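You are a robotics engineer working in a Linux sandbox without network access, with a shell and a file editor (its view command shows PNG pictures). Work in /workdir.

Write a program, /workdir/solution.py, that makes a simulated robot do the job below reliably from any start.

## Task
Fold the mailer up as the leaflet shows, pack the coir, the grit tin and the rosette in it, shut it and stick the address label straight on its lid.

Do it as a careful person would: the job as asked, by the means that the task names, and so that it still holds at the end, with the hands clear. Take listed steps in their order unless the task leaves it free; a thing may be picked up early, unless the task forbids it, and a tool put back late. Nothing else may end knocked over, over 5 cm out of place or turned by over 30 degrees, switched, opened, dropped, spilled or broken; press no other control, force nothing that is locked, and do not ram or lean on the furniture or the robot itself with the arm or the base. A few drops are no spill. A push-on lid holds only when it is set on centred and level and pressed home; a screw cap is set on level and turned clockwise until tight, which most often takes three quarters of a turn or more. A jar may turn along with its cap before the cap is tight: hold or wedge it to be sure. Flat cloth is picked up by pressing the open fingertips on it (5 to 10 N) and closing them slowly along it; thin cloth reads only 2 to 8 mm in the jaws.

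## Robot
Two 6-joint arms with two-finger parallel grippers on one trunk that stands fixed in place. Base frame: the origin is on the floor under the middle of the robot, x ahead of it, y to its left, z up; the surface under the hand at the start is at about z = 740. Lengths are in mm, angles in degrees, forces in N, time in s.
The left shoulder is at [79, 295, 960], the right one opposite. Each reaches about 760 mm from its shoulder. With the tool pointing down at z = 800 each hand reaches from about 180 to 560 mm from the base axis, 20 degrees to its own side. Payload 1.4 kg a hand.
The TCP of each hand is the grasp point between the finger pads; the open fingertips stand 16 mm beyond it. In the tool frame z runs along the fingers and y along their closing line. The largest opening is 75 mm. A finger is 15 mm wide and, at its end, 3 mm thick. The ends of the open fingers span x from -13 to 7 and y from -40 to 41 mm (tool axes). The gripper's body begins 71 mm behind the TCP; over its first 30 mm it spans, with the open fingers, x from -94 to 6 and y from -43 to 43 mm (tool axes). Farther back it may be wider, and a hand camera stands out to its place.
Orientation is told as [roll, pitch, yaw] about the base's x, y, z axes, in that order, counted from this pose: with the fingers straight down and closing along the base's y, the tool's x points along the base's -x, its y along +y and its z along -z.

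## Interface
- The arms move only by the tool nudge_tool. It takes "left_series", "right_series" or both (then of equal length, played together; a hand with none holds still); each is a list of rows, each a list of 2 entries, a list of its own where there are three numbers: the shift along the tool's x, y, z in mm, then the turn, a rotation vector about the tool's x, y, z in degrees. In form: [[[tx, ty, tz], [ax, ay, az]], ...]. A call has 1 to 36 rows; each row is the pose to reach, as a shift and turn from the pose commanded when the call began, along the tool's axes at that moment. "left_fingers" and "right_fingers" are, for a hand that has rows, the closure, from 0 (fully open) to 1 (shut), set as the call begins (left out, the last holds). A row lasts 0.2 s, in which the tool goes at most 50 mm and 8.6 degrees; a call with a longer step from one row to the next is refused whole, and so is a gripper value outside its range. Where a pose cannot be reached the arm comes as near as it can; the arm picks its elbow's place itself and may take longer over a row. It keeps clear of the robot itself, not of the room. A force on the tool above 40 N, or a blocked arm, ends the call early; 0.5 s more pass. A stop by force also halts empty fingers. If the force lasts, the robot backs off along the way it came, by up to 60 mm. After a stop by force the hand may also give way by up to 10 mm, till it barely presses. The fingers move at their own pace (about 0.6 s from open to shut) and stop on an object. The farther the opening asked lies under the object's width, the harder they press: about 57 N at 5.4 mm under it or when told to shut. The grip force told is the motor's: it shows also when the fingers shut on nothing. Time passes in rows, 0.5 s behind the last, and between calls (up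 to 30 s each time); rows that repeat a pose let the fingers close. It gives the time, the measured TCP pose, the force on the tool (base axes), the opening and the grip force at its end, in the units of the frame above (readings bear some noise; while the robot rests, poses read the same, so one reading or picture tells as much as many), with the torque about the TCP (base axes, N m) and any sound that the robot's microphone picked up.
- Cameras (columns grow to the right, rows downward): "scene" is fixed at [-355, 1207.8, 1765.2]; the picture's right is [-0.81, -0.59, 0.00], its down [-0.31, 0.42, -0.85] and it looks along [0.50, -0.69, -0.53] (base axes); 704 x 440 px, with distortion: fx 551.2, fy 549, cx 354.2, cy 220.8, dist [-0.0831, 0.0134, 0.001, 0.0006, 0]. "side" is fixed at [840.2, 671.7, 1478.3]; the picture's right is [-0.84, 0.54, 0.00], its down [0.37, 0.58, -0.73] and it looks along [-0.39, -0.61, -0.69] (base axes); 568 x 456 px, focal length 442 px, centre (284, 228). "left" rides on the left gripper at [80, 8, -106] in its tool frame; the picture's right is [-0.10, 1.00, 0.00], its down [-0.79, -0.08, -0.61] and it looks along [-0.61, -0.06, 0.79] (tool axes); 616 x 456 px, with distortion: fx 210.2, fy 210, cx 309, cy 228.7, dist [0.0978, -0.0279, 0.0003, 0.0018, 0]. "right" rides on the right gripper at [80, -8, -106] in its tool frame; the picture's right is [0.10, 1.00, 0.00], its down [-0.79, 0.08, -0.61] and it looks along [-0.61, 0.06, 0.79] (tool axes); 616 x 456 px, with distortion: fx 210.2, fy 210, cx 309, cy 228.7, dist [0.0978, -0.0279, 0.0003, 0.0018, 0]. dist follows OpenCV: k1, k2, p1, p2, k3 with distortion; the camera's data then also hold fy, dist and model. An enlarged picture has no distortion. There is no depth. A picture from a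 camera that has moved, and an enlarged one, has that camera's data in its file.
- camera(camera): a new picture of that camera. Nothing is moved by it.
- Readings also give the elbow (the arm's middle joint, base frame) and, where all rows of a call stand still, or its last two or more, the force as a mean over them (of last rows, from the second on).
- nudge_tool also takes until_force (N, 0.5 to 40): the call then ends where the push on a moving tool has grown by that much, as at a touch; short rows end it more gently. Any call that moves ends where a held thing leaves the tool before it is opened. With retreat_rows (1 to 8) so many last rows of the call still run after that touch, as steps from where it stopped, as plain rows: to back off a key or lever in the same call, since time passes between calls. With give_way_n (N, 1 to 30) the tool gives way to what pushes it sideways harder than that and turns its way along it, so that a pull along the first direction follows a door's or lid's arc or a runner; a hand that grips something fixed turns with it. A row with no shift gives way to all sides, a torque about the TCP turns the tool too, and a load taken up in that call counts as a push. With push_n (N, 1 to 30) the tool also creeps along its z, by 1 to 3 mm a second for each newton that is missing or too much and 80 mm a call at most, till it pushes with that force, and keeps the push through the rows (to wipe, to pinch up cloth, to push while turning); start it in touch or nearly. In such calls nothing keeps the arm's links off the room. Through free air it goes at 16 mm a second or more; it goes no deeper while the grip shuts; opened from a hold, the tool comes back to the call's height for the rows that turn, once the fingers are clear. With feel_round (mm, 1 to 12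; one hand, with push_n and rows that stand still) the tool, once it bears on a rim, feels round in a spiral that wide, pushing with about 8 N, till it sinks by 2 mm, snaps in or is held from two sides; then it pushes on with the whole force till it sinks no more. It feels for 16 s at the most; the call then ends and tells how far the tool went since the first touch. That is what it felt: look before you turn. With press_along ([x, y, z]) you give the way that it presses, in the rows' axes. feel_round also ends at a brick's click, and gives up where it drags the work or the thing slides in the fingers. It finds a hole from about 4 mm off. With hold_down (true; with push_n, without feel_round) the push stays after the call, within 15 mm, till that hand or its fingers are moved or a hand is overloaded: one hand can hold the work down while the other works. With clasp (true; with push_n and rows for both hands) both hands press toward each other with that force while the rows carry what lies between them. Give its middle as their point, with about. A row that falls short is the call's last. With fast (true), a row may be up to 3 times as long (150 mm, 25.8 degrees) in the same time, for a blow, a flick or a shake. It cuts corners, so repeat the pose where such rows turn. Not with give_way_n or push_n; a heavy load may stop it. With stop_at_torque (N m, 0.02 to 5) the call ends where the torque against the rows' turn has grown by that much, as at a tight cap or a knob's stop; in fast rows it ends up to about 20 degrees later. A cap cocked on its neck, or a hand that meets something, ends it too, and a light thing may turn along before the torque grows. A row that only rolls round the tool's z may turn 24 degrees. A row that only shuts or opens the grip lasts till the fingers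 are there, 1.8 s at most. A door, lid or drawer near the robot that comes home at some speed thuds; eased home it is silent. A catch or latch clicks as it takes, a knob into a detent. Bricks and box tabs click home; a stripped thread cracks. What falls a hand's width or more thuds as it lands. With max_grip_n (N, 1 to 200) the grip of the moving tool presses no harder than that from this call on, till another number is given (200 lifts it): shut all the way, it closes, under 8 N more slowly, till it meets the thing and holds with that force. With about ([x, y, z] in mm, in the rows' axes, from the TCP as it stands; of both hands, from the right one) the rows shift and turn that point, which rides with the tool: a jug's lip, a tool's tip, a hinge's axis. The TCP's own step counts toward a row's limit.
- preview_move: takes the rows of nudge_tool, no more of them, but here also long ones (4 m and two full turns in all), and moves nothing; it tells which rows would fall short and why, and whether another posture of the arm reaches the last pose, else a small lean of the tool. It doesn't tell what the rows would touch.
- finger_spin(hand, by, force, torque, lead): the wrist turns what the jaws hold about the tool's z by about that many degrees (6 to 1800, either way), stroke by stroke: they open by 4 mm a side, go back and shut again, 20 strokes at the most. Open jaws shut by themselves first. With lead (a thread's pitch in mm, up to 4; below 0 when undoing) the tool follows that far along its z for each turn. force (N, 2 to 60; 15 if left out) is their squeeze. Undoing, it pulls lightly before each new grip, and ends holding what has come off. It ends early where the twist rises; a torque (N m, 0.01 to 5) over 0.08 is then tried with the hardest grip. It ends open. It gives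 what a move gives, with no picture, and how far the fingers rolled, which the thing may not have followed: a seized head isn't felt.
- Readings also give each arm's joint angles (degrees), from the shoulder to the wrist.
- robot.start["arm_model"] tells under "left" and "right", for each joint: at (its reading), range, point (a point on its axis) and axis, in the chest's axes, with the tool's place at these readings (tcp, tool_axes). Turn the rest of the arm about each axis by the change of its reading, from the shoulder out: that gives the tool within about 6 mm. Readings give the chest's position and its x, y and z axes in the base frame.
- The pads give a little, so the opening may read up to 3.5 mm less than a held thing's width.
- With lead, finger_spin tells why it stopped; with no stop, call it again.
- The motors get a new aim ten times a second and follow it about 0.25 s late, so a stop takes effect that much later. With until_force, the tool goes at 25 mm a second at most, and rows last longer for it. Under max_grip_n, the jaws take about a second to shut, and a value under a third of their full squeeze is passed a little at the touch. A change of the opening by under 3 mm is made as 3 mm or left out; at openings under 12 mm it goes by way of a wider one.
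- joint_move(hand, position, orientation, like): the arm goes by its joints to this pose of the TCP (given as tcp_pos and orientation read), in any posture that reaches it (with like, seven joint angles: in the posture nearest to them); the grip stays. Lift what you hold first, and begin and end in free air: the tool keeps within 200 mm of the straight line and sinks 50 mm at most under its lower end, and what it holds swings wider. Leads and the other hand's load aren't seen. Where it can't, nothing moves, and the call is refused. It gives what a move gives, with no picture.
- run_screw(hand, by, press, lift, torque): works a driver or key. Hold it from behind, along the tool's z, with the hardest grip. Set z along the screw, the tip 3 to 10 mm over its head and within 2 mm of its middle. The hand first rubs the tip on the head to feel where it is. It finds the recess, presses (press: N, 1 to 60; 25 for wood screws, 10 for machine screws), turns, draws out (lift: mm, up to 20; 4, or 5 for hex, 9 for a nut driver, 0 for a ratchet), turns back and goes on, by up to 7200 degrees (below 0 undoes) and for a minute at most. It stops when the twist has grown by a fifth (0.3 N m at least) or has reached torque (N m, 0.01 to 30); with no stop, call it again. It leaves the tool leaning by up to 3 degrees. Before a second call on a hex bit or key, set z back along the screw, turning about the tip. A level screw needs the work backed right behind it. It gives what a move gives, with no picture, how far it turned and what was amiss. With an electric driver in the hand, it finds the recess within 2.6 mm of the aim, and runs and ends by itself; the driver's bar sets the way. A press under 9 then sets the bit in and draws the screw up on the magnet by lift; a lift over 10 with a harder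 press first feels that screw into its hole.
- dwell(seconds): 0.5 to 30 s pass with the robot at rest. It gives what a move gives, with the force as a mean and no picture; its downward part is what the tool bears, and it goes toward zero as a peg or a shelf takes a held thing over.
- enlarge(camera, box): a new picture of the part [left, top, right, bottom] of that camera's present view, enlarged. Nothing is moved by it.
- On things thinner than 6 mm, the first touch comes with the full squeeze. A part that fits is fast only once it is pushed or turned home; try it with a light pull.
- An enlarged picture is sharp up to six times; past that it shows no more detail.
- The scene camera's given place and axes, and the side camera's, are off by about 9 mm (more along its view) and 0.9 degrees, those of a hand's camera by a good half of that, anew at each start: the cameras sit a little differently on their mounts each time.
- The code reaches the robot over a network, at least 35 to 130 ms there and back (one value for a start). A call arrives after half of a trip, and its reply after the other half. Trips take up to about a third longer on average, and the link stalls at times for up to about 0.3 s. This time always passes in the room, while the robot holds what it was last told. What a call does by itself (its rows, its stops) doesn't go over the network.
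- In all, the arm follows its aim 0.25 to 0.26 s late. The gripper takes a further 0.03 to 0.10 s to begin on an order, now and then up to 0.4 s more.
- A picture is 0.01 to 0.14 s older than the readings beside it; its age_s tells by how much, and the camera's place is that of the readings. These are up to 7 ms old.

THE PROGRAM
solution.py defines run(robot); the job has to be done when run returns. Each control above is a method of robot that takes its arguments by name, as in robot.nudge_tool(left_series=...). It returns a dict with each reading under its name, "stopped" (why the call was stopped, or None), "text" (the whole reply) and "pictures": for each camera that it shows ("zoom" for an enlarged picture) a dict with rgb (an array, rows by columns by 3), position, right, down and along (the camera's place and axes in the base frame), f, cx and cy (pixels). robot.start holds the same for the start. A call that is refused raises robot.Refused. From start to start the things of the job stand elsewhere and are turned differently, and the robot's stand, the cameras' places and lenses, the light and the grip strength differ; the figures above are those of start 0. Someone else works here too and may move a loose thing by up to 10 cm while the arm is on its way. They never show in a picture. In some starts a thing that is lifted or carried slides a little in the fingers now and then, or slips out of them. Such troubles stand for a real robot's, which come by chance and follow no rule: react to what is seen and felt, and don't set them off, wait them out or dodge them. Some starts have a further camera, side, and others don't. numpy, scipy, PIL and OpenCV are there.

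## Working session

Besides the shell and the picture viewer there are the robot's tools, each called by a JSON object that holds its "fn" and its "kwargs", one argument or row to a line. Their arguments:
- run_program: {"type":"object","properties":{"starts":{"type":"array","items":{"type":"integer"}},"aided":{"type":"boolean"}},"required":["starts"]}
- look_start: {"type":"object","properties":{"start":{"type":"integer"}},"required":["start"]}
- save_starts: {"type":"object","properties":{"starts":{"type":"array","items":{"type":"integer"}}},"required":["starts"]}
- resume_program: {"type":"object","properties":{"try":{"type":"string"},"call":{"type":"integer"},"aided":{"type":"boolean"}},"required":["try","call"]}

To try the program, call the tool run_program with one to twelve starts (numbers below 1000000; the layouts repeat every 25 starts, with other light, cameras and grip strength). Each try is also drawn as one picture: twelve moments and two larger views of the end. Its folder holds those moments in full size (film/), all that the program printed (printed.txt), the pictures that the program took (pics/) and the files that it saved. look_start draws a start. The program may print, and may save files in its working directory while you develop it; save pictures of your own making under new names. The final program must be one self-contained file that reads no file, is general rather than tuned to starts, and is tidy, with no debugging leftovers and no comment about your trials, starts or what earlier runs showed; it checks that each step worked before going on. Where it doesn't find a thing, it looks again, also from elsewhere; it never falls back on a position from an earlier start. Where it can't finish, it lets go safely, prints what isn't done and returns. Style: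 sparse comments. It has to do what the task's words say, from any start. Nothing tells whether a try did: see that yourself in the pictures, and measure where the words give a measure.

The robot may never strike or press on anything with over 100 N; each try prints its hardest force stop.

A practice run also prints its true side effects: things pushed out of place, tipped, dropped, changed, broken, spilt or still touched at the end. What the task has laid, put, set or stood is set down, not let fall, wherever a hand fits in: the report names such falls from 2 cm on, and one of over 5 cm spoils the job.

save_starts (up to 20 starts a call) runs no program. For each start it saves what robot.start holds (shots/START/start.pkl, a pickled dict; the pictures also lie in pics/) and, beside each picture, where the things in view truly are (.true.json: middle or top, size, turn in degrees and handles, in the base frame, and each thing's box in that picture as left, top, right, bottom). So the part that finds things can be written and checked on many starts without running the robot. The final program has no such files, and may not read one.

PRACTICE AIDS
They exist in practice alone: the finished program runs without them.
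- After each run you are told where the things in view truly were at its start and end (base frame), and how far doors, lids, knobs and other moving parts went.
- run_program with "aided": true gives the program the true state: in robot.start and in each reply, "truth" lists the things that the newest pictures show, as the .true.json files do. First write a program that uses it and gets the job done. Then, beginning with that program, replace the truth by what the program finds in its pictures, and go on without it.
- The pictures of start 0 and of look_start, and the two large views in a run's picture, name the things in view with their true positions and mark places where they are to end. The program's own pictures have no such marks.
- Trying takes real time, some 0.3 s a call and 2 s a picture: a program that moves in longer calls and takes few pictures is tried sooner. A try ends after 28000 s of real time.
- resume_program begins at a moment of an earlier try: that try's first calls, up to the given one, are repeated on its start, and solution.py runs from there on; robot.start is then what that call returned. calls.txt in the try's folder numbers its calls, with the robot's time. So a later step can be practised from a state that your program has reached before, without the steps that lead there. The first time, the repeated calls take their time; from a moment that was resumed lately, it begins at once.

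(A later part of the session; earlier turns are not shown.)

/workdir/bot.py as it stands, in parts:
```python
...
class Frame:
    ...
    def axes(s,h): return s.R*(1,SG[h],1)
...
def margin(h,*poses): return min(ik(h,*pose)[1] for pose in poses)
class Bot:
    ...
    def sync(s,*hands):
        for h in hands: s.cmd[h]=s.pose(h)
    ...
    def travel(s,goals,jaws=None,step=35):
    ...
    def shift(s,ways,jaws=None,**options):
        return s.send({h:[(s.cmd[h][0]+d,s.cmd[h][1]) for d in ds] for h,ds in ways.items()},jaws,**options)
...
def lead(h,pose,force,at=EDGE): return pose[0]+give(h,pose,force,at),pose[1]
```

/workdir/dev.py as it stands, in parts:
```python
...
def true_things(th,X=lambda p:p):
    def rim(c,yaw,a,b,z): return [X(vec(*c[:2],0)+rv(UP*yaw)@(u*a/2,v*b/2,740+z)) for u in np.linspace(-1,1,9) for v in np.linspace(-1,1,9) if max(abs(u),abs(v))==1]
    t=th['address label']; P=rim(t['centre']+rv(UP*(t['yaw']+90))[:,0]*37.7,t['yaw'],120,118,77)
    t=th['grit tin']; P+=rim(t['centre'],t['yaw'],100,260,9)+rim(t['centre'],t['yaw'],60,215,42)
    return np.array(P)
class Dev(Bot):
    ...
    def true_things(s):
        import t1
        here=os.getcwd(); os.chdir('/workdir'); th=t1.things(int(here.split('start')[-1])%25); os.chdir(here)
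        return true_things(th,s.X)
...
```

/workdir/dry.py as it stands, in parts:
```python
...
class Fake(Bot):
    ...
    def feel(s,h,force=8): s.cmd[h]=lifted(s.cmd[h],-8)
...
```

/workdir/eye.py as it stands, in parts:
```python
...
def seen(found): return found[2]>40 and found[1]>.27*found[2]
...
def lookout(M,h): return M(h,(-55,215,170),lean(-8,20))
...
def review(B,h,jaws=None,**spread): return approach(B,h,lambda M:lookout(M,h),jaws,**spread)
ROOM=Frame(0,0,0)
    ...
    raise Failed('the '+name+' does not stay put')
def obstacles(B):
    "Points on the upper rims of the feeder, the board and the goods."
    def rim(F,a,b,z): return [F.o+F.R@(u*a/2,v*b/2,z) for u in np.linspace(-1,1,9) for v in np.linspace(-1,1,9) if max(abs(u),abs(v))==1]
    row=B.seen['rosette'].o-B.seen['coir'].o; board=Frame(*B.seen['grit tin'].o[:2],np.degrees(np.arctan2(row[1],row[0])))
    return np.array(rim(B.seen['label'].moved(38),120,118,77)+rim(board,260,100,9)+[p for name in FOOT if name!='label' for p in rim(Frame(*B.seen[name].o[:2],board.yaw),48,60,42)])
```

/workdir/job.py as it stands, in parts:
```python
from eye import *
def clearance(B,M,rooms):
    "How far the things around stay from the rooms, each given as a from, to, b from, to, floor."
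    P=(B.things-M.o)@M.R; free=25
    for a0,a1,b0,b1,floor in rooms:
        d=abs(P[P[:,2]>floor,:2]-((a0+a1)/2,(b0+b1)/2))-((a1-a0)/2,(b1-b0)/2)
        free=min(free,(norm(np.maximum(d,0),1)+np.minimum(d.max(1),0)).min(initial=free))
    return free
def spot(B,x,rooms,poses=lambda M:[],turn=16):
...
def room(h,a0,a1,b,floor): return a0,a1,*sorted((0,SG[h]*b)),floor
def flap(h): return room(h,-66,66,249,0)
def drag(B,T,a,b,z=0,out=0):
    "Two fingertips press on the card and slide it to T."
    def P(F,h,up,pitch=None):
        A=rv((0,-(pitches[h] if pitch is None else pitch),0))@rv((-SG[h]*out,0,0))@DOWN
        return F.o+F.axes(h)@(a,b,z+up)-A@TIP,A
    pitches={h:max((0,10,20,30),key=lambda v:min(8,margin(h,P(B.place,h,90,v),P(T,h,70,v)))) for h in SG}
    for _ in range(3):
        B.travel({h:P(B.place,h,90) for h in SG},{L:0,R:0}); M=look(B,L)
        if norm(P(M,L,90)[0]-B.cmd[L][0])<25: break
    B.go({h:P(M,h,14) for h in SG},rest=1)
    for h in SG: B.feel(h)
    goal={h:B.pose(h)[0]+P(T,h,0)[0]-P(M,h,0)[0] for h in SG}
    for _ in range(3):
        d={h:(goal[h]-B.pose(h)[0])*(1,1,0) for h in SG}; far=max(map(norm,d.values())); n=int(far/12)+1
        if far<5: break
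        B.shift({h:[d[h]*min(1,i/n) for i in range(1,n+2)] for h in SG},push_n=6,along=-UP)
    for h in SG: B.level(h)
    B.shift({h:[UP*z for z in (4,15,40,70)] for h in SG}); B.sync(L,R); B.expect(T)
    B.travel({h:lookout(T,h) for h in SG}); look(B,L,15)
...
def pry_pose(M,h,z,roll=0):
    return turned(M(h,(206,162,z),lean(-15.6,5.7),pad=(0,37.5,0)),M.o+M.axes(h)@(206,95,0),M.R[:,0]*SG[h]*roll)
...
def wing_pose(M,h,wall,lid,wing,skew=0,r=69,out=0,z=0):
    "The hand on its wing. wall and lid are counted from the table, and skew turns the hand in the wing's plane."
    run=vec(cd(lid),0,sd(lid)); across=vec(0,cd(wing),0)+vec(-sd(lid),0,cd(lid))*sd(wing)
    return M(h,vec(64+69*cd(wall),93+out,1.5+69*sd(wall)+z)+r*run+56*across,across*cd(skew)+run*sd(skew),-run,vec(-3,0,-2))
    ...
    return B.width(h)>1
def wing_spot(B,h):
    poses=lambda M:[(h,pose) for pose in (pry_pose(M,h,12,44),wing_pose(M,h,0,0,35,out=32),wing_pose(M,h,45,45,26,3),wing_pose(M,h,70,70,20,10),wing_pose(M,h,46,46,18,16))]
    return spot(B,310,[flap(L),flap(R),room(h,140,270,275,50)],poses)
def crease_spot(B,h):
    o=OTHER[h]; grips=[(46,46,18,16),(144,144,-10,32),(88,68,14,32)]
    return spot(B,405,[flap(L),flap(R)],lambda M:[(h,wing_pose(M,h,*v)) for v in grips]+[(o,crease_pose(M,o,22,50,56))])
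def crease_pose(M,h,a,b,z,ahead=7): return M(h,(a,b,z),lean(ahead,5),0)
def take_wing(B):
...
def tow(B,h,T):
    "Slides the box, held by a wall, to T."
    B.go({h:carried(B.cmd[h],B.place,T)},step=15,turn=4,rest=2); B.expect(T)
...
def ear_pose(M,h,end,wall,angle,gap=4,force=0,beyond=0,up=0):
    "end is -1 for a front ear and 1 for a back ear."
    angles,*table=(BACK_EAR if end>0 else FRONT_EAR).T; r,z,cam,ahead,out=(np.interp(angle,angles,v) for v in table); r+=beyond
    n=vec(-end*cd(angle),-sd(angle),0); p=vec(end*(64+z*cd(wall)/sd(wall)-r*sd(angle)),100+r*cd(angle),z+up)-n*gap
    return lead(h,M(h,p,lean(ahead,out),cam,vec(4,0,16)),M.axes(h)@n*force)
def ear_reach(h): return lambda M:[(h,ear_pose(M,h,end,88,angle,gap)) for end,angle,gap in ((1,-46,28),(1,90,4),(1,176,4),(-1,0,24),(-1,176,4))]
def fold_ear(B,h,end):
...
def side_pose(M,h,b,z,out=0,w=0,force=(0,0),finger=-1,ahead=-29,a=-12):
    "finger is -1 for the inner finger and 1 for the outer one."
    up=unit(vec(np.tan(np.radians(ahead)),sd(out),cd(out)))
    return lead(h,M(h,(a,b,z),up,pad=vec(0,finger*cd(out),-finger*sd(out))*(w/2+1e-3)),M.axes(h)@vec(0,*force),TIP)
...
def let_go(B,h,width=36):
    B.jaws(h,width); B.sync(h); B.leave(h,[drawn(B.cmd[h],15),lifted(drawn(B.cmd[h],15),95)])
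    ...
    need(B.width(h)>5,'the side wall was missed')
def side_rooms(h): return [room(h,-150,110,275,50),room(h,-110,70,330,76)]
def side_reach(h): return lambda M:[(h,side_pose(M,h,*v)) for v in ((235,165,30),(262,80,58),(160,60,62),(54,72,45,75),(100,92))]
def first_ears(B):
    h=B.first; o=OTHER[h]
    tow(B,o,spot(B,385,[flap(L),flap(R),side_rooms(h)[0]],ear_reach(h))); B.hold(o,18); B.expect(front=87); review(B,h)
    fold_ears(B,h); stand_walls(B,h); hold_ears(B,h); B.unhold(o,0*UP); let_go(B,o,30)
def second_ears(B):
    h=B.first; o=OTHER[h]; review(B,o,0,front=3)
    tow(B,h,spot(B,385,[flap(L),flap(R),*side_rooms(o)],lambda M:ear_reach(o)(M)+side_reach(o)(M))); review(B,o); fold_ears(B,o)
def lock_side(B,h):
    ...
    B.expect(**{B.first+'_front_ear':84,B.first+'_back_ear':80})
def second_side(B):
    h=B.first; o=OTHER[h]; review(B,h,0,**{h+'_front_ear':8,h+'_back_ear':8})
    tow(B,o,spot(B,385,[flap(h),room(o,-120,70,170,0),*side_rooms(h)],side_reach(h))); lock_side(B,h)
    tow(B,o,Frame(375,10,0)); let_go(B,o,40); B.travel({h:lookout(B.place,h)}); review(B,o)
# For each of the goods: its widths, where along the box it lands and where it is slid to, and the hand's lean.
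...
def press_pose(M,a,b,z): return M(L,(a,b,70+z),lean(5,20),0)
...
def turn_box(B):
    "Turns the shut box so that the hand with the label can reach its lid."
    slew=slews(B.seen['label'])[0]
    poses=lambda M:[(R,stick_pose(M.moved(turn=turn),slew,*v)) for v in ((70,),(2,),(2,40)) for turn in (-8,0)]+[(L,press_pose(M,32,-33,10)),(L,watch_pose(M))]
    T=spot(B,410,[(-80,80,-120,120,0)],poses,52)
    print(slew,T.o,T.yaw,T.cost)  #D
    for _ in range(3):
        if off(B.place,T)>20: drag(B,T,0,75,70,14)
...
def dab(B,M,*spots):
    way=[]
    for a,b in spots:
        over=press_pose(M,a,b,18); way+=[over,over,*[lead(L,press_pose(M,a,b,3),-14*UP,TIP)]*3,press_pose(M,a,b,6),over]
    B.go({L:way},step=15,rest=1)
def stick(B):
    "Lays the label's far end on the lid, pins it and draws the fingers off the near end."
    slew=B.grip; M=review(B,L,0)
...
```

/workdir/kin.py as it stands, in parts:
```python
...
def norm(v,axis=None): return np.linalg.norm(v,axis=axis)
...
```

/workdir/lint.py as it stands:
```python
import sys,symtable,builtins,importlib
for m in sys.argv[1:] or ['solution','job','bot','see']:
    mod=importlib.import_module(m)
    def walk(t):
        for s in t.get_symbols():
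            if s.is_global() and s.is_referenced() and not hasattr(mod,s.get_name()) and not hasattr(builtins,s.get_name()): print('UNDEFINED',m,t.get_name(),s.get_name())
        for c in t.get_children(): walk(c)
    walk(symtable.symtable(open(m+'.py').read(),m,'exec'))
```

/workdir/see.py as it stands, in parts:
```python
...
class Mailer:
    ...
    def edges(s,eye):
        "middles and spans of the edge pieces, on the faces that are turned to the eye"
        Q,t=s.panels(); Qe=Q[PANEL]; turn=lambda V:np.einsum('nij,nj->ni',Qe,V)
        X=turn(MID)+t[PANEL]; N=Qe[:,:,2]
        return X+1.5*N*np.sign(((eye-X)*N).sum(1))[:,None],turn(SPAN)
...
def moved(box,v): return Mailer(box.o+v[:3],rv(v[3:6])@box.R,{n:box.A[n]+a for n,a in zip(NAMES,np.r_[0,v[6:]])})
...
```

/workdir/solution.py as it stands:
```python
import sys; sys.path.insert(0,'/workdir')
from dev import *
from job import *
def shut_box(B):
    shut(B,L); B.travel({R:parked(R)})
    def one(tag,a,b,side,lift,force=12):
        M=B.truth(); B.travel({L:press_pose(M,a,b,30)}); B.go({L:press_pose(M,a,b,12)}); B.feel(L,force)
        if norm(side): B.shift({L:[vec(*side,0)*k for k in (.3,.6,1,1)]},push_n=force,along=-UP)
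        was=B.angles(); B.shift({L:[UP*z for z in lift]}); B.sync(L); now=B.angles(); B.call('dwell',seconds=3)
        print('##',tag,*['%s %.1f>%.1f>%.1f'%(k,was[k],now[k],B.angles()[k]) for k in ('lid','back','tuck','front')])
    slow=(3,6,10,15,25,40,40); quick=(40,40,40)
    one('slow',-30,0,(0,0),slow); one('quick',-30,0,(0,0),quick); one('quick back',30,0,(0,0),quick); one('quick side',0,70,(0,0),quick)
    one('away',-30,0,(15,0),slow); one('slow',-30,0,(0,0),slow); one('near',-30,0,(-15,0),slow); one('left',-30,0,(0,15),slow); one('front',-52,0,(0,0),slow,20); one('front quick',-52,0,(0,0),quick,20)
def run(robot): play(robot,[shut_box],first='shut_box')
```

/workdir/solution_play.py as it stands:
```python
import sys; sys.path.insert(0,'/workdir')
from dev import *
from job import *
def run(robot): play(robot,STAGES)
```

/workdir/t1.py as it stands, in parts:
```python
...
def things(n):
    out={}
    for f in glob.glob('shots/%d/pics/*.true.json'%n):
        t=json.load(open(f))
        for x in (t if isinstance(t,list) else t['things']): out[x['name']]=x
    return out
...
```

{"fn": "resume_program", "kwargs": {
  "try": "168_start13",
  "call": 421,
  "aided": true
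}}

```text
start 13: the program ran to its end; ended at 897 s after 87 calls; force stops 0; side effects: none; picture: runs/169_start13/film.png
truly, at the start (base frame, mm): mailer middle [409.0, 68.0, 741.0], turned -92.0 degrees; coir middle [368.0, 440.0, 760.0], turned 103.0 degrees; mailer inside top [413.0, 68.0, 743.0], turned -92.0 degrees; grit tin middle [451.0, 459.0, 760.0], turned 103.0 degrees; rosette middle [533.0, 477.0, 766.0], turned 103.0 degrees; address label middle [503.0, -289.0, 815.0], turned -79.0 degrees; label feeder middle [539.0, -282.0, 777.0], turned -79.0 degrees; mailer right inner wall middle [403.0, -145.0, 741.0], turned to 0.0 degrees (shut 90.0, open 0.0); goods board middle [451.0, 459.0, 744.0], turned 103.0 degrees; mailer right wall top middle [404.0, -107.0, 741.0], turned to 0.0 degrees (shut 90.0, open 0.0); mailer right front ear middle [308.0, -58.0, 741.0], turned to -0.0 degrees (shut 90.0, open 0.0); mailer right outer wall middle [405.0, -70.0, 741.0], turned to 0.0 degrees (shut 90.0, open 0.0); mailer right back ear middle [502.0, -63.0, 741.0], turned to 0.0 degrees (shut 90.0, open 0.0); mailer left inner wall middle [415.0, 281.0, 741.0], turned to 0.0 degrees (shut 90.0, open 0.0)
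truly, at the end (base frame, mm): mailer middle [406.0, 5.0, 741.0], turned -92.0 degrees; coir middle [401.0, -38.0, 754.0], turned -92.0 degrees; mailer inside top [410.0, 5.0, 743.0], turned -92.0 degrees; grit tin middle [403.0, 22.0, 754.0], turned 27.0 degrees; address label middle [503.0, -289.0, 815.0], turned -79.0 degrees; mailer lid middle [407.0, 5.0, 808.0], turned to 91.5 degrees (shut 90.0, open 0.0); mailer front wall middle [342.0, 8.0, 776.0], turned to 89.4 degrees (shut 90.0, open 0.0); mailer tuck flap middle [345.0, 8.0, 775.0], turned to 88.1 degrees (shut 90.0, open 0.0); mailer left wall top middle [410.0, 105.0, 811.0], turned to 82.7 degrees (shut 90.0, open 0.0); mailer left lid wing middle [411.0, 97.0, 782.0], turned to 89.2 degrees (shut 90.0, open 0.0); mailer right wall top middle [402.0, -95.0, 811.0], turned to 86.1 degrees (shut 90.0, open 0.0); mailer left inner wall middle [410.0, 101.0, 777.0], turned to 96.7 degrees (shut 90.0, open 0.0); mailer right lid wing middle [404.0, -87.0, 782.0], turned to 89.2 degrees (shut 90.0, open 0.0); mailer right front ear middle [367.0, -93.0, 775.0], turned to 89.6 degrees (shut 90.0, open 0.0); mailer left outer wall middle [410.0, 109.0, 776.0], turned to 89.6 degrees (shut 90.0, open 0.0); mailer right inner wall middle [402.0, -91.0, 777.0], turned to 93.3 degrees (shut 90.0, open 0.0)
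truly, parts that move: mailer right inner wall turns from 90 (shut) to 0 (open) degrees: 0 at the start, 0 to 93.6 on the way, 93.3 at the end; mailer right wall top turns from 90 (shut) to 0 (open) degrees: 0 at the start, 0 to 86.2 on the way, 86.1 at the end; mailer right front ear turns from 90 (shut) to 0 (open) degrees: -0 at the start, -0 to 89.6 on the way, 89.6 at the end; mailer right outer wall turns from 90 (shut) to 0 (open) degrees: 0 at the start, 0 to 89.6 on the way, 89.6 at the end; mailer right back ear turns from 90 (shut) to 0 (open) degrees: 0 at the start, 0 to 89.6 on the way, 89.6 at the end; mailer left inner wall turns from 90 (shut) to 0 (open) degrees: 0 at the start, 0 to 96.7 on the way, 96.7 at the end; mailer left lid wing turns from 90 (shut) to 0 (open) degrees: 85 at the start, 85 to 89.2 on the way, 89.2 at the end; mailer left wall top turns from 90 (shut) to 0 (open) degrees: 82.6 at the start, 82.6 to 82.7 on the way, 82.7 at the end
```

```bash
cd /workdir && ./lg | grep "##\|!!\|Error\|shut:" | cut -c1-170
```

```text
422 shut:322 trav L 70 9 287 F -8 8 -6 w74.9
423 shut:322 go L 83 8 257 F 0 -1 3 w74.9
424 shut:322 sett L 89 8 257 F -8 7 -4 w74.9
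425 shut:323 go L 11 12 192 F 0 0 4 w74.9 lid=24 tuck=77
426 shut:324 insi L 9 12 179 F -6 5 1 w62 tuck=92
427 shut:324 insi L 10 12 168 F -6 6 4 w53.8 tuck=106
428 shut:324 insi L 6 10 154 F -6 5 2 w48 tuck=117 x=393
429 shut:325 insi L 1 8 140 F 4 -4 5 w48.4 lid=26 tuck=126
430 shut:325 insi L -19 10 120 F 3 -4 2 w48.4 back=91 lid=46 tuck=120 Lwin=88 Rwin=88
431 shut:325 insi L -25 10 108 F 3 -5 1 w48.4 lid=55
432 shut:325 insi L -30 10 98 F 1 -2 3 w48.4 lid=62
433 shut:325 insi L -33 11 88 F -1 2 5 w48.4 lid=68 tuck=118
434 shut:327 trav R 32 46 157 F -7 4 -2 w0
435 shut:327 go R 4 49 91 F 0 2 3 w0 lid=74 tuck=112 x=396 !! stopped in row 9 (left hand): the held thing left the tool; the commanded pose is now the measured one
436 shut:327 insi L -72 11 122 F 2 -5 -3 w48 tuck=101
437 shut:328 go R 1 49 71 F 0 2 14 w0 lid=91 tuck=88
438 shut:328 hold R 1 49 72 F -2 3 11 w0
439 shut:328 hold R 0 49 71 F 0 0 16 w0
440 shut:329 go L -90 73 144 F 1 -4 -1 w48
441 shut:329 trav L -61 216 170 F -5 0 -2 w48
442 shut:329 unho R 3 47 135 F 1 -1 -4 w0
444 shut:330 LOOK R q0.46 err -2 2 r-0.6 t0 lid=90/91? Ltop=91/83 Linn=88/97 Rbe=83/90
## slow lid 91.4>91.4>91.4 back 90.8>90.7>90.7 tuck 88.3>88.2>88.2 front 89.3>89.3>89.3
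## quick lid 91.5>91.5>91.5 back 90.6>90.6>90.6 tuck 88.1>88.1>88.1 front 89.4>89.4>89.4
## quick back lid 91.5>91.5>91.5 back 90.6>90.6>90.6 tuck 88.1>88.1>88.1 front 89.4>89.4>89.4
## quick side lid 91.5>91.5>91.5 back 90.6>90.6>90.6 tuck 88.1>88.1>88.1 front 89.4>89.4>89.4
## away lid 91.5>91.5>91.5 back 90.6>90.6>90.6 tuck 88.1>88.1>88.1 front 89.4>89.4>89.4
## slow lid 91.5>91.5>91.5 back 90.6>90.6>90.6 tuck 88.1>88.1>88.1 front 89.4>89.4>89.4
## near lid 91.5>91.5>91.5 back 90.6>90.7>90.7 tuck 88.1>88.1>88.1 front 89.4>89.4>89.4
## left lid 91.5>91.5>91.5 back 90.6>90.6>90.6 tuck 88.1>88.1>88.1 front 89.4>89.4>89.4
## front lid 91.5>91.5>91.5 back 90.6>90.6>90.6 tuck 88.1>88.1>88.1 front 89.4>89.4>89.4
## front quick lid 91.5>91.5>91.5 back 90.6>90.6>90.6 tuck 88.1>88.1>88.1 front 89.4>89.4>89.4
```

```bash
cd /workdir && cat t9.py && python3 - <<'E'
s=open('job.py').read()
def rep(a,b):
    global s
    assert s.count(a)==1,(a,s.count(a)); s=s.replace(a,b)
rep('''    way=[]
    for a,b in spots:
        over=press_pose(M,a,b,18); way+=[over,over,*[lead(L,press_pose(M,a,b,3),-14*UP,TIP)]*3,press_pose(M,a,b,6),over]
    B.go({L:way},step=15,rest=1)
''','''    for a,b in spots:
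        B.go({L:[press_pose(M,a,b,24),press_pose(M,a,b,9)]},rest=1); B.feel(L,12); B.shift({L:[UP*z for z in (5,15,30,30)]}); B.sync(L)
''')
rep("return spot(B,310,[flap(L),flap(R),room(h,140,270,275,50)],poses)","return spot(B,310,[flap(L),flap(R),room(h,140,270,275,50),room(h,190,305,250,20)],poses)")
rep("tow(B,o,Frame(375,10,0)); let_go(B,o,40); B.travel({h:lookout(B.place,h)}); review(B,o)","B.travel({h:lookout(B.place,h)}); B.travel({h:lookout(PACKING,h)}); tow(B,o,PACKING); let_go(B,o,40); review(B,o)")
rep("def second_side(B):","PACKING=Frame(375,10,0)\ndef second_side(B):")
open('job.py','w').write(s)
E
cp solution_play.py solution.py; (time python3 t9.py) 2>&1 | cut -c1-420
```

```text
from dry import *
import t1,dev,time,sys
spots=[]; real=job.spot
f=lambda M:'%.0f,%.0f,%.0f'%(*M.o[:2],M.yaw)
for n in (map(int,sys.argv[1:]) if sys.argv[1:] else range(25)):
    th=t1.things(n); m=th['mailer']; t=time.time()
    B=Fake(Mailer((*m['centre'][:2],740),rv(UP*(m['yaw']+90))),L,th); B.things=dev.true_things(th); out=[]
    for st in STAGES[1:]: st(B); out.append(f(B.place))
    print(n,B.first[0],' '.join(o for i,o in enumerate(out) if i==0 or o!=out[i-1]),'|',worst(B,1),'|',arms(B,12),'|',room_gaps(B,th,6))
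-10 [410. -40. 740.] 20 -1.0
-10
slip [0. 0. 0.]
(array([0., 0., 0.]), np.float64(0.0))
0 l 280,30,-8 390,10,-0 390,6,-0 385,0,-0 385,100,-0 375,10,-0 410,-40,20 | fold_ear:148L -0far fold_ear:148R 0far |  | fold_ear:149L[-2 goods/body] fold_ear:149R[-6 feeder/motor]
0 [410. -10. 740.] 16 -7.633659210491828
0
slip [0. 0. 0.]
(array([0., 0., 0.]), np.float64(0.0))
1 r 310,-50,4 405,-20,-0 405,-16,-0 385,0,-0 385,-20,-0 375,10,-0 410,-10,16 | pinch_wing:67R -8J4 fold_ear:148R -0far fold_ear:148L 1far |  | pinch_wing:69R[-1 feeder/cam] pinch_wing:70R[-4 feeder/cam] raise_back:96R[-4 feeder/cam] raise_back:97R[-5 feeder/cam] raise_back:98R[5 feeder/cam] raise_back:100R[-3 feeder/cam] crease_back:110R[-4 feeder/cam] crease_back:111R[-8 feeder/cam] crease_back:112R[-6 feeder/cam] c
20 [410.  40. 740.] 8 -10.171737456042308
20
slip [0. 0. 0.]
(array([0., 0., 0.]), np.float64(0.0))
2 l 295,30,-0 405,-30,16 406,-34,16 385,-20,12 355,40,8 375,10,-0 410,40,8 | fold_ear:148R -8far |  | fold_ear:149L[-10 goods/body] raise_side:189R[2 feeder/body]
0 [410. -10. 740.] 16 -7.633659210491828
0
slip [0. 0. 0.]
(array([0., 0., 0.]), np.float64(0.0))
3 l 310,60,-0 405,30,-0 405,26,-0 385,20,-0 385,80,-8 375,10,-0 410,-10,16 | fold_ear:148L -1far |  | fold_ear:149R[-2 feeder/motor]
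0 [410. -10. 740.] 16 -7.633659210491828
0
slip [0. 0. 0.]
(array([0., 0., 0.]), np.float64(0.0))
4 l 310,90,-0 375,100,8 376,96,8 385,110,-0 355,140,-4 375,10,-0 410,-10,16 | pinch_wing:67L -2J4 raise_back:100L -4J6 crease_back:108R -2far crease_back:110L -3J6 crease_back:110R -1far crease_back:111L 0J6 crease_back:112L 1J6 crease_back:112R -2J4 fold_ear:148L -11far fold_ear:149R -0J6 fold_ear:150R -0J6 |  | fold_ear:149R[-3 feeder/motor]
25 [410.  50. 740.] 4 -4.677620852620322
25
slip [0. 0. 0.]
(array([0., 0., 0.]), np.float64(0.0))
5 r 310,-90,-0 390,-70,-4 390,-66,-4 385,-80,-0 385,-90,-0 375,10,-0 410,50,4 | pinch_wing:67R -2J4 fold_ear:148R -7far fold_ear:148L 0far |  | crease_back:111R[5 feeder/cam]
30 [410. -30. 740.] 24 2.0
30
slip [0. 0. 0.]
(array([0., 0., 0.]), np.float64(0.0))
6 r 280,-10,-0 375,-60,-4 375,-56,-4 370,-60,-16 385,-50,8 375,10,-0 410,-30,24 |  |  | raise_back:97R[-3 feeder/cam] raise_back:98R[-3 feeder/cam] fold_ear:148R[-16 feeder/body] fold_ear:149R[-32 feeder/body] fold_ear:149L[-10 goods/body]
45 [410.   0. 740.] 20 -5.0
45
slip [0. 0. 0.]
(array([0., 0., 0.]), np.float64(0.0))
7 l 310,60,-0 405,40,4 405,36,4 385,50,-0 385,120,-0 375,10,-0 410,0,20 | fold_ear:148L -4far fold_ear:148R -1far |  | 
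5 [410. -20. 740.] 12 -10.261423846781327
5
slip [0. 0. 0.]
(array([0., 0., 0.]), np.float64(0.0))
8 l 295,40,-0 405,0,-0 405,-4,-0 385,0,-0 385,10,-4 375,10,-0 410,-20,12 | fold_ear:148L -0far |  | fold_ear:149R[-6 feeder/motor]
15 [410.  30. 740.] 12 -10.0
15
slip [0. 0. 0.]
(array([0., 0., 0.]), np.float64(0.0))
9 l 310,90,-0 375,90,8 376,86,8 385,110,-0 385,140,-0 375,10,-0 410,30,12 | pinch_wing:67L -2J4 fold_ear:148L -11far fold_ear:148R -3far |  | fold_ear:149R[1 feeder/motor] raise_side:189R[5 feeder/body]
0 [410. -10. 740.] 16 -7.633659210491828
0
slip [0. 0. 0.]
(array([0., 0., 0.]), np.float64(0.0))
10 l 280,20,-0 405,0,-0 405,-4,-0 385,0,-0 385,40,4 375,10,-0 410,-10,16 | fold_ear:148L -0far fold_ear:148R -11far |  | raise_side:189R[4 feeder/body]
15 [410.  30. 740.] 12 -10.0
15
slip [0. 0. 0.]
(array([0., 0., 0.]), np.float64(0.0))
11 l 310,60,-0 390,60,4 390,56,4 385,70,-0 370,120,4 375,10,-0 410,30,12 | fold_ear:148L -6far fold_ear:148R -7far |  | 
0 [410. -10. 740.] 16 -7.633659210491828
0
slip [0. 0. 0.]
(array([0., 0., 0.]), np.float64(0.0))
12 l 310,60,-0 405,50,4 405,46,4 385,50,-0 385,70,-12 375,10,-0 410,-10,16 | fold_ear:148L -4far fold_ear:149R -0J6 fold_ear:150R -1J6 |  | fold_ear:148R[1 feeder/body] fold_ear:149R[-5 feeder/motor]
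0 [410. -10. 740.] 16 -7.633659210491828
0
slip [0. 0. 0.]
(array([0., 0., 0.]), np.float64(0.0))
13 l 310,60,-0 405,40,-0 405,36,-0 385,30,-0 385,80,-4 375,10,-0 410,-10,16 | fold_ear:148L -2far |  | fold_ear:149R[-5 feeder/motor]
0 [410. -10. 740.] 16 -7.633659210491828
0
slip [0. 0. 0.]
(array([0., 0., 0.]), np.float64(0.0))
14 l 310,60,-0 405,30,-0 405,26,-0 385,30,-0 385,110,-0 375,10,-0 410,-10,16 | fold_ear:148L -2far fold_ear:148R -0far |  | 
30 [410.  90. 740.] 8 -8.0
30
slip [0. 0. 0.]
(array([0., 0., 0.]), np.float64(0.0))
15 l 310,60,-0 405,20,-0 405,16,-0 385,20,-0 385,90,-0 375,10,-0 410,90,8 | fold_ear:148L -1far fold_ear:148R 0far |  | 
0 [410. -10. 740.] 16 -7.633659210491828
0
slip [0. 0. 0.]
(array([0., 0., 0.]), np.float64(0.0))
16 l 280,0,8 405,0,-0 405,-4,-0 385,0,-0 385,30,-8 375,10,-0 410,-10,16 | fold_ear:148L -0far |  | 
45 [410.   0. 740.] 20 -5.0
45
slip [0. 0. 0.]
(array([0., 0., 0.]), np.float64(0.0))
17 r 295,-40,4 405,-10,-0 405,-6,-0 385,-10,-0 385,-20,-0 375,10,-0 410,0,20 | fold_ear:148R -1far fold_ear:148L 1far |  | pinch_wing:69R[4 feeder/cam] pinch_wing:70R[1 feeder/cam] raise_back:96R[1 feeder/cam] raise_back:97R[0 feeder/cam] raise_back:100R[0 feeder/cam] crease_back:110R[2 feeder/cam] crease_back:111R[-6 feeder/cam] crease_back:112R[-5 feeder/cam] crease_back:113R[1 feeder/cam] fold_ear:149R[1 feeder/mo
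0 [410. -10. 740.] 16 -7.633659210491828
0
slip [0. 0. 0.]
(array([0., 0., 0.]), np.float64(0.0))
18 l 295,40,-0 405,40,-0 405,36,-0 385,40,-0 385,80,-8 375,10,-0 410,-10,16 | fold_ear:148L -3far |  | fold_ear:149R[1 feeder/motor]
45 [410.   0. 740.] 20 -5.0
45
slip [0. 0. 0.]
(array([0., 0., 0.]), np.float64(0.0))
19 r 295,-40,-0 405,-30,-0 405,-26,-0 385,-30,-0 375,10,-0 410,0,20 | fold_ear:148R -2far fold_ear:148L 1far |  | fold_ear:149R[5 feeder/motor]
-5 [410.   0. 740.] 20 -5.0
-5
slip [0. 0. 0.]
(array([0., 0., 0.]), np.float64(0.0))
20 l 280,20,-8 405,-40,-0 405,-44,-0 385,-40,-0 385,-30,-8 375,10,-0 410,0,20 |  |  | pinch_wing:70L[5 goods/body] fold_ear:148R[-17 feeder/body] fold_ear:149R[-29 feeder/body]
5 [410. -20. 740.] 12 -10.261423846781327
5
slip [0. 0. 0.]
(array([0., 0., 0.]), np.float64(0.0))
21 r 295,-40,-0 405,-40,-0 405,-36,-0 385,-40,-0 375,10,-0 410,-20,12 | fold_ear:148R -3far |  | raise_back:100R[-6 feeder/cam] crease_back:110R[-10 feeder/cam] crease_back:111R[-10 feeder/cam] crease_back:112R[-10 feeder/cam] crease_back:113R[-2 feeder/cam] fold_ear:149R[1 feeder/motor]
40 [410. 130. 740.] 4 -4.468684636305909
40
slip [0. 0. 0.]
(array([0., 0., 0.]), np.float64(0.0))
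22 l 295,40,-0 405,10,-0 405,6,-0 385,10,-0 385,60,-0 375,10,-0 410,130,4 | fold_ear:148L -1far |  | 
25 [410.  70. 740.] 8 -8.050308004034946
25
slip [0. 0. 0.]
(array([0., 0., 0.]), np.float64(0.0))
23 l 310,60,-0 405,20,-0 405,16,-0 385,20,-0 385,50,-8 375,10,-0 410,70,8 | fold_ear:148L -1far |  | fold_ear:149R[-6 feeder/motor]
0 [410. -10. 740.] 16 -7.633659210491828
0
slip [0. 0. 0.]
(array([0., 0., 0.]), np.float64(0.0))
24 r 310,-50,-0 390,0,-0 390,4,-0 385,0,-0 375,10,-0 410,-10,16 | fold_ear:148R -0far fold_ear:148L -0far fetch:246L -16far fetch:248L -15far fetch:250L -12far fetch:251L -16far put:255L -9far |  | fold_ear:148L[0 goods/body] fold_ear:149L[-19 goods/body]

real	2m38.289s
user	2m37.981s
sys	0m0.148s
```

```bash
cd /workdir && cat model.py t1.py && python3 - <<'E'
import t1
for n in range(25):
    th=t1.things(n); f=lambda k:'%4.0f,%4.0f,%4.0f'%(*th[k]['centre'][:2],th[k]['yaw'])
    print(n,'M',f('mailer'),'lab',f('address label'),'tin',f('grit tin'),'coir',f('coir')[:9],[k for k in th if not k.startswith('mailer') and k not in('address label','grit tin','coir','rosette','goods board','label feeder')])
E
```

```text
from core import *
from scipy.spatial import ConvexHull
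# flat outlines (a,b) for the left half; name: parent, hinge point, hinge axis, polygon
def sym(P): return P+[(a,-b) for a,b in P[::-1]]
PARTS={
 'base':(None,None,None,sym([(-64,103),(64,103)])),
 'front':('base',(-64,0),(0,1,0),sym([(-133.5,100),(-64,100)])),
 'back':('base',(64,0),(0,-1,0),sym([(64,100),(133,100)])),
 'lid':('back',(133,0),(0,-1,0),sym([(133,93),(258,93)])),
 'tuck':('lid',(258,0),(0,-1,0),sym([(258,87),(300,87),(312,83),(318,75),(320,64)]))}
for s,k in ((1,'L'),(-1,'R')):
    m=lambda P:[(a,s*b) for a,b in P]
    PARTS.update({
    'fe'+k:('front',(0,s*100),(s,0,0),m([(-67,100),(-67,157),(-71,161),(-116,161),(-128.5,136),(-131,100)])),
    'be'+k:('back',(0,s*100),(s,0,0),m([(67,100),(67,157),(71,161),(116,161),(128.5,136),(131,100)])),
    'wing'+k:('lid',(0,s*93),(s,0,0),m([(136,93),(136,100),(143,118),(160,137),(188,154),(230,154),(251,93)])),
    'outer'+k:('base',(0,s*103),(s,0,0),m([(-67,103),(67,103),(67,172),(-67,172)])),
    'top'+k:('outer'+k,(0,s*172),(s,0,0),m([(-63,172),(63,172),(63,179),(-63,179)])),
    'inner'+k:('top'+k,(0,s*179),(s,0,0),m([(-62,179),(62,179),(58.5,247),(-58.5,247)]))})
def place(name,A):
    par,p,ax,_=PARTS[name]
    if par is None: return np.eye(3),vec(0,0,1.5)
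    Rp,tp=place(par,A); Rk=rv(vec(*ax)*A.get(name,A.get(name[:-1],0))); p=vec(*p,0)
    return Rp@Rk,tp+Rp@(p-Rk@p)
_g={}
def grid(name):
    if name not in _g:
        P=np.array(PARTS[name][3],np.float32); lo,hi=P.min(0),P.max(0)
        G=[(a,b) for a in np.arange(lo[0],hi[0],4) for b in np.arange(lo[1],hi[1],4) if cv2.pointPolygonTest(P,(float(a),float(b)),False)>0]
        for u,v in zip(P,np.roll(P,1,0)): G+=list(np.linspace(u,v,int(np.linalg.norm(u-v)/2)+2))
        _g[name]=np.c_[np.array(G),np.zeros(len(G))]
    return _g[name]
def cloud(name,A): Rk,t=place(name,A); return grid(name)@Rk.T+t
def box(x,y,z): return np.array([(a,b,c) for a in x for b in y for c in z],float)
def pieces(w):
    y=w/2; out={}
    for s,k in ((1,'+'),(-1,'-')):
        a=[(7,0,16),(7,2.5,16),(-5,0,16),(-5,2.5,16),(7,0,-10),(7,7.5,-10),(-26,0,-10),(-26,7.5,-10)]
        b=[(7,0,-10),(7,7.5,-10),(-26,0,-10),(-26,7.5,-10),(7,0,-52),(7,24,-52),(-52,16,-33),(-52,0,-33),(-72,0,-52),(-72,24,-52)]
        out['tip'+k]=(np.array(a,float)+(0,y,0))*(1,s,1); out['fin'+k]=(np.array(b,float)+(0,y,0))*(1,s,1)
        out['root'+k]=(box((-98,7),(0,24),(-62,-52))+(0,y,0))*(1,s,1)
    out['body']=box((-97,5),(-42,42),(-87,-62)); out['cam']=box((70,100),(-23,23),(-125,-95)); out['stalk']=box((-14,85),(-8,8),(-150,-120))
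    out['neck']=box((-74,-14),(-30,30),(-200,-87)); out['motor']=box((-110,-14),(-30,30),(-200,-140))
    return out
_h={}
def clear(pose,w,A,M,names=None,lim=12):
    if w not in _h: _h[w]={k:ConvexHull(P).equations for k,P in pieces(w).items()}
    p,T=pose; res=[]
    for n in names or PARTS:
        X=(cloud(n,A)@M.R.T+M.o-p)@T
        d={k:(X@E[:,:3].T+E[:,3]).max(1).min()-1.5 for k,E in _h[w].items()}
        res+=[(v,n,k) for k,v in d.items() if v<lim]
    return sorted(res)
def report(tag,h,pose,w,A,M,lim=12):
    q,m=ik(h,*pose); X=np.concatenate(list(pieces(w).values()))@pose[1].T+pose[0]; Y=(X-M.o)@M.axes(h)
    low=X[X[:,2]<850]; l75=Y[Y[:,2]<80]
    seen=set(); c=['ARM/%s %.0f'%(n,v) for v,n in wrist(h,pose,A,M) if v<lim+8][:1]
    for v,n,k in clear(pose,w,A,M,lim=lim):
        if (n,k[:3]) not in seen: seen.add((n,k[:3])); c.append('%s/%s %.0f'%(n,k,v))
    print(tag,'m%.0f'%m,q.round().astype(int),'z%.0f x%.0f b%.0f'%(Y[:,2].min(),low[:,0].min() if len(low) else 999,l75[:,1].max() if len(l75) else 0),' '.join(c))
_s={}
def skin(w):
    if w not in _s:
        out={}
        for k,P in pieces(w).items():
            H=ConvexHull(P); G=[]
            for a,b,c in P[H.simplices]:
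                n=int(max(np.linalg.norm(b-a),np.linalg.norm(c-a))/9)+1
                G+=[a+(b-a)*i/n+(c-a)*j/n for i in range(n+1) for j in range(n+1-i)]
            out[k]=np.unique(np.round(G),axis=0)
        _s[w]=(np.concatenate(list(out.values())),np.concatenate([[k]*len(v) for k,v in out.items()]))
    return _s[w]
def gap(pa,wa,pb,wb):
    from scipy.spatial import cKDTree
    (A,na),(Bq,nb)=skin(wa),skin(wb)
    d,j=cKDTree(Bq@pb[1].T+pb[0]).query(A@pa[1].T+pa[0]); i=d.argmin()
    return round(d[i]),str(na[i]),str(nb[j[i]])
def balls(h,pose):
    v=[28,-48,-26,54,-4,52,42,-89,44]
    q,m=ik(h,*pose); P,A,T=fk(h,q); x4=A[4]*SG[h]; z4=unit(P[3]-P[4]); p=pose[0]; S=[]
    def cap(a,b,rad,n): S.extend(np.r_[a+(b-a)*t,rad] for t in np.linspace(0,1,n))
    cap(P[2],P[3],v[0],10); cap(P[3],P[3]+x4*v[1]-z4*v[2],v[3],3); cap(P[4]+x4*v[4],P[4]+x4*v[5],v[6],4); cap(p+T@(-44,0,-166),p+T@(-44,0,v[7]),v[8],4)
    return np.array(S)
def arms(pl,pr):
    A,Bq=balls(L,pl),balls(R,pr)
    return round((np.linalg.norm(A[:,None,:3]-Bq[:,:3],axis=-1)-A[:,3:]-Bq[:,3]).min())
def wrist(h,pose,A,M,names=('lid','tuck','wingL','wingR')):
    S=balls(h,pose)[:17]; out=[]
    for n in names:
        X=cloud(n,A)@M.R.T+M.o
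        out.append(((np.linalg.norm(X[:,None]-S[:,:3],axis=-1)-S[:,3]+6).min(),n))
    return sorted(out)
def hands(pl,wl,pr,wr):
    "gap between one hand's skin and the other's skin or arm"
    wl,wr=(10*round(w/10) for w in (wl,wr)); g=gap(pl,wl,pr,wr); out=g[0],g[1]+'/'+g[2]
    for h,p,w,q in ((R,pl,wl,pr),(L,pr,wr,pl)):
        X=skin(w)[0][::2]@p[1].T+p[0]; S=balls(h,q)[:17]; d=np.linalg.norm(X[:,None]-S[:,:3],axis=-1)-S[:,3]+6; i,j=np.unravel_index(d.argmin(),d.shape)
        out=min(out,(round(d.min()),'%s/%sarm%d'%(skin(w)[1][::2][i],h[0],j)))
    return out
from job import *
import json,glob
np.set_printoptions(precision=0,suppress=True,linewidth=200)
def things(n):
    out={}
    for f in glob.glob('shots/%d/pics/*.true.json'%n):
        t=json.load(open(f))
        for x in (t if isinstance(t,list) else t['things']): out[x['name']]=x
    return out
if __name__=='__main__':
  for n in range(25):
    th=things(n)
    if 'address label' not in th: print(n,'no label'); continue
    t=th['address label']; F=Frame(*t['centre'][:2],t['yaw']+90); row=[]
    for e in (25,35,45,55):
        ms=[]
        for c in (0,180):
            P=F(R,(-31,0,75),vec(-cd(e),0,sd(e)),c); q,m=ik(R,*P); ms.append(m)
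        row.append('%d: %.0f %.0f'%(e,*ms))
    print(n,t['centre'][:2],t['yaw']+90,row,'wristx %.0f'%(F(R,(-31,0,75),vec(-cd(35),0,sd(35)),0)[0][0]-166*cd(35)))
  for x,y,yaw in [(453,82,3),(400,0,0),(450,-50,0),(400,82,0),(400,82,20),(400,82,-20),(450,150,0)]:
    M=Frame(x,y,yaw); row=[]
    for e in (15,25,35,45,55):
        ms=[ik(R,*M(R,(-31,15,72),vec(-cd(e),0,sd(e)),c))[1] for c in (0,180)]
        row.append('%d: %.0f %.0f'%(e,*ms))
    print(x,y,yaw,row)
0 M  409,  52, -87 lab  496,-267,-108 tin  570, 373, 160 coir  541, 293 []
1 M  318,  11, -90 lab  383,-396, -59 tin  428, 317,  78 coir  345, 336 []
2 M  303,  32, -75 lab  353,-352, -96 tin  380, 358,  38 coir  327, 424 []
3 M  357,  59,-109 lab  417,-331, -70 tin  462, 390, -99 coir  546, 377 []
4 M  327, 143, -83 lab  394,-254, -61 tin  343, 457,  78 coir  260, 475 []
5 M  341, -81,-101 lab  375,-444,-119 tin  318, 320,-179 coir  320, 235 []
6 M  356, -95,-105 lab  437,-374,-112 tin  490, 326, -29 coir  531, 401 []
7 M  361,  91, -71 lab  455,-295,-108 tin  351, 448, -81 coir  435, 462 []
8 M  404,  69, -93 lab  476,-360, -95 tin  502, 363,-100 coir  586, 349 []
9 M  307,  79,-104 lab  387,-243, -76 tin  305, 459, 115 coir  228, 423 []
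10 M  325, -55,-112 lab  379,-363, -82 tin  437, 347,-105 coir  519, 324 []
11 M  296,  68,-123 lab  365,-290, -79 tin  359, 429, -90 coir  444, 429 []
12 M  385,  26, -52 lab  439,-302, -67 tin  465, 378, -93 coir  550, 373 []
13 M  409,  68, -92 lab  503,-289, -79 tin  451, 459, 103 coir  368, 440 []
14 M  463, 151, -66 lab  467,-310, -80 tin  453, 468,  97 coir  369, 458 []
15 M  368,  19, -91 lab  375,-320,-100 tin  398, 415, -83 coir  482, 425 []
16 M  346,  28,-115 lab  423,-392, -69 tin  351, 370, 115 coir  275, 333 []
17 M  335,  -7,-113 lab  401,-362,-119 tin  307, 309, 103 coir  224, 290 []
18 M  304,  53,-106 lab  375,-330, -64 tin  315, 376,  97 coir  231, 365 []
19 M  361,  15, -60 lab  445,-405,-126 tin  453, 318,  98 coir  369, 307 []
20 M  431, -41,-102 lab  507,-331,-118 tin  498, 362, -12 coir  516, 445 []
21 M  349, -58, -99 lab  378,-398, -93 tin  407, 365, -41 coir  463, 429 []
22 M  338,  28,-108 lab  390,-333,-112 tin  421, 365, -89 coir  506, 367 []
23 M  417,  39, -61 lab  451,-321,-100 tin  385, 429,  58 coir  313, 474 []
24 M  422, -97, -59 lab  450,-422, -84 tin  625, 229,-103 coir  708, 210 []
```

```bash
cd /workdir && python3 - <<'E'
s=open('job.py').read()
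def rep(a,b):
    global s
    assert s.count(a)==1,(a,s.count(a)); s=s.replace(a,b)
i=s.index('def clearance'); j=s.index('def drag(')
s=s[:i]+'''def block(*spans): return np.stack(np.meshgrid(*[np.linspace(a,b,int(b-a)//22+2) for a,b in spans]),-1).reshape(-1,3)
# The hand's fingers, body, camera and wrist, in the tool's axes.
HAND=np.concatenate([block((-26,7),(-8,8),(-10,16)),block((-55,7),(-22,22),(-52,-33)),block((-97,5),(-42,42),(-87,-58)),block((70,100),(-23,23),(-125,-95)),block((-110,-14),(-30,30),(-200,-140))])
def clearance(B,M,points):
    "How far the things around stay from points that are given in the axes of M."
    P=points@M.R.T+M.o
    d=np.array([abs((P-F.o)@F.R)-size for F,size in B.things])
    return (norm(np.maximum(d,0),2)+np.minimum(d.max(2),0)).min(initial=25)
def spot(B,x,poses,turn=20):
    "The place near x where the mailer lies clear of the things around, and the hands reach their poses without meeting any."
    now=B.place; card=(B.box.edges(now.o)[0]-now.o)@now.R; card=card[(card[:,2]<60)&(abs(card[:,1])>104)]
    hands=np.concatenate([HAND@T.T+p-ROOM.o for _,(p,T) in poses(ROOM)]); hands=hands[(hands[:,2]<88)&(abs(hands[:,1])>120)]
    def crowding(M):
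        free=clearance(B,M,card)
        return -free+3*max(8-free,0)+.1*abs(M.o[1])+.7*abs(M.yaw)+.4*abs(M.o[0]-x)
    places=[Frame(x+dx,y,yaw) for dx in (-45,-30,-15,0,15) for y in range(-130,141,10) for yaw in range(-turn,turn+1,4)]; best=np.inf,None
    for cost,M in sorted(zip(map(crowding,places),places),key=lambda c:c[0]):
        if cost>=best[0]: break
        cost+=2.5*max(0,12-clearance(B,M,hands))
        if cost>=best[0]: continue
        cost+=3*max(0,3-min(clearance(B,Frame(*(now.o+(M.o-now.o)*k)[:2],now.yaw+(M.yaw-now.yaw)*k),card) for k in (.3,.65)))
        cost+=4*max(0,5-min(margin(h,pose) for h,pose in poses(M)))
        if cost<best[0]: best=cost,M
    best[1].cost=best[0]
    return best[1]
'''+s[j:]
i=s.index('def wing_spot'); j=s.index('def crease_pose')
s=s[:i]+'''def wing_spot(B,h):
    grips=[(0,0,35,0,69,32,8),(0,0,35,0,69,45,75),(12,12,33),(25,25,30),(45,45,26,3),(70,70,20,10),(46,46,18,16)]
    return spot(B,310,lambda M:[(h,pry_pose(M,h,12,44))]+[(h,wing_pose(M,h,*v)) for v in grips])
def crease_spot(B,h):
    o=OTHER[h]; grips=[(46,46,18,16),(144,144,-10,32,69,0,-10),(160,138,-10,32,66,0,-4),(158,102,4,32,66),(88,68,14,32)]
    return spot(B,405,lambda M:[(h,wing_pose(M,h,*v)) for v in grips]+[(o,crease_pose(M,o,22,50,56))])
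'''+s[j:]
rep('''def ear_reach(h): return lambda M:[(h,ear_pose(M,h,end,88,angle,gap)) for end,angle,gap in ((1,-46,28),(1,90,4),(1,176,4),(-1,0,24),(-1,176,4))]''',
'''def ear_poses(M,h):
    return [(h,ear_pose(M,h,end,88,*v)) for end,*v in ((1,-46,28,0,42),(1,-20),(1,0),(1,30),(1,60),(1,90),(1,176),(-1,0,24),(-1,176))]''')
rep('''def side_rooms(h): return [room(h,-150,110,275,50),room(h,-110,70,330,76)]
def side_reach(h): return lambda M:[(h,side_pose(M,h,*v)) for v in ((235,165,30),(262,80,58),(160,60,62),(54,72,45,75),(100,92))]''',
'''def side_poses(M,h): return [(h,side_pose(M,h,*v)) for v in ((235,165,30),(262,80,58),(160,57,62),(54,72,45,75),(100,92))]''')
rep("spot(B,385,[flap(L),flap(R),side_rooms(h)[0]],ear_reach(h))","spot(B,385,lambda M:ear_poses(M,h))")
rep("spot(B,385,[flap(L),flap(R),*side_rooms(o)],lambda M:ear_reach(o)(M)+side_reach(o)(M))","spot(B,385,lambda M:ear_poses(M,o)+side_poses(M,o))")
rep("spot(B,385,[flap(h),room(o,-120,70,170,0),*side_rooms(h)],side_reach(h))","spot(B,385,lambda M:side_poses(M,h))")
rep("T=spot(B,410,[(-80,80,-120,120,0)],poses,52)","T=spot(B,410,poses,52)")
open('job.py','w').write(s)
s=open('eye.py').read()
i=s.index('def obstacles')
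s=s[:i]+'''def obstacles(B):
    "The feeder, the board and the goods as blocks: each one's place, half length, half width and height."
    row=B.seen['rosette'].o-B.seen['coir'].o; board=Frame(*B.seen['grit tin'].o[:2],np.degrees(np.arctan2(row[1],row[0])))
    return [(B.seen['label'].moved(38),(60,59,77)),(board,(130,50,9)),(board,(110,32,42))]
'''
open('eye.py','w').write(s)
s=open('t9.py').read()
s=s.replace("B.things=dev.true_things(th)","B.things=obstacles(B); job.print=lambda *a:None")
open('t9.py','w').write(s)
E
python3 lint.py job eye; (time python3 t9.py 0 1 2 4 6 9 20 21 24 13) 2>&1 | cut -c1-520
```

```text
0 l 310,20,20 405,10,-0 405,6,-0 370,-10,-0 370,140,-0 375,10,-0 410,0,24 |  |  | pinch_wing:73L[-5 goods/root+]
1 l 265,0,-0 405,-20,-0 405,-24,-0 370,-20,-0 385,0,-4 375,10,-0 410,-10,16 |  |  | fold_ear:153R[2 feeder/motor]
2 l 280,20,-0 405,-30,4 405,-34,4 355,-30,-0 340,0,4 375,10,-0 410,40,8 |  |  | fold_ear:153R[0 feeder/motor] raise_side:193R[-2 feeder/body]
4 l 310,70,-0 375,90,8 376,86,8 355,100,-0 370,130,-0 375,10,-0 410,-10,16 |  |  | fold_ear:153R[1 feeder/motor]
6 l 265,20,-8 405,-40,16 406,-44,16 340,-70,-0 340,-10,8 375,10,-0 410,80,8 | fold_ear:152R -0far |  | fold_ear:153R[4 feeder/motor]
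9 l 310,90,4 375,90,8 376,86,8 385,100,8 400,140,-4 375,10,-0 410,30,12 |  |  | fold_ear:153R[1 feeder/motor]
20 r 265,-10,4 405,-30,-4 405,-26,-4 340,20,4 385,-50,4 375,10,-0 410,0,20 |  |  | pinch_wing:72R[2 feeder/neck] pinch_wing:73R[0 feeder/neck] fold_ear:153R[0 feeder/motor]
21 l 280,0,8 405,-40,-0 405,-44,-0 385,-40,4 370,-20,-0 375,10,-0 410,-20,12 |  |  | fold_ear:153R[3 feeder/motor] raise_side:193R[4 feeder/body]
24 r 310,-60,-0 405,-10,-0 405,-6,-0 385,0,-4 385,-70,4 375,10,-0 410,-10,16 | fetch:249L -16far fetch:251L -15far fetch:253L -12far fetch:254L -16far put:258L -9far |  | 
13 l 310,60,-0 405,30,-0 405,26,-0 385,30,4 370,110,-0 375,10,-0 410,-10,16 |  |  | 

real	1m1.285s
user	1m1.360s
sys	0m0.088s
```

```bash
cd /workdir && sed -i 's/places=\[Frame(x+dx,y,yaw) for dx in (-45,-30,-15,0,15) for y/places=[Frame(x+dx,y,yaw) for dx in (-45,-30,-15,0,15) if x+dx>=280 for y/' job.py && cat solution.py
```

```text
import sys; sys.path.insert(0,'/workdir')
from dev import *
from job import *
def run(robot): play(robot,STAGES)
```

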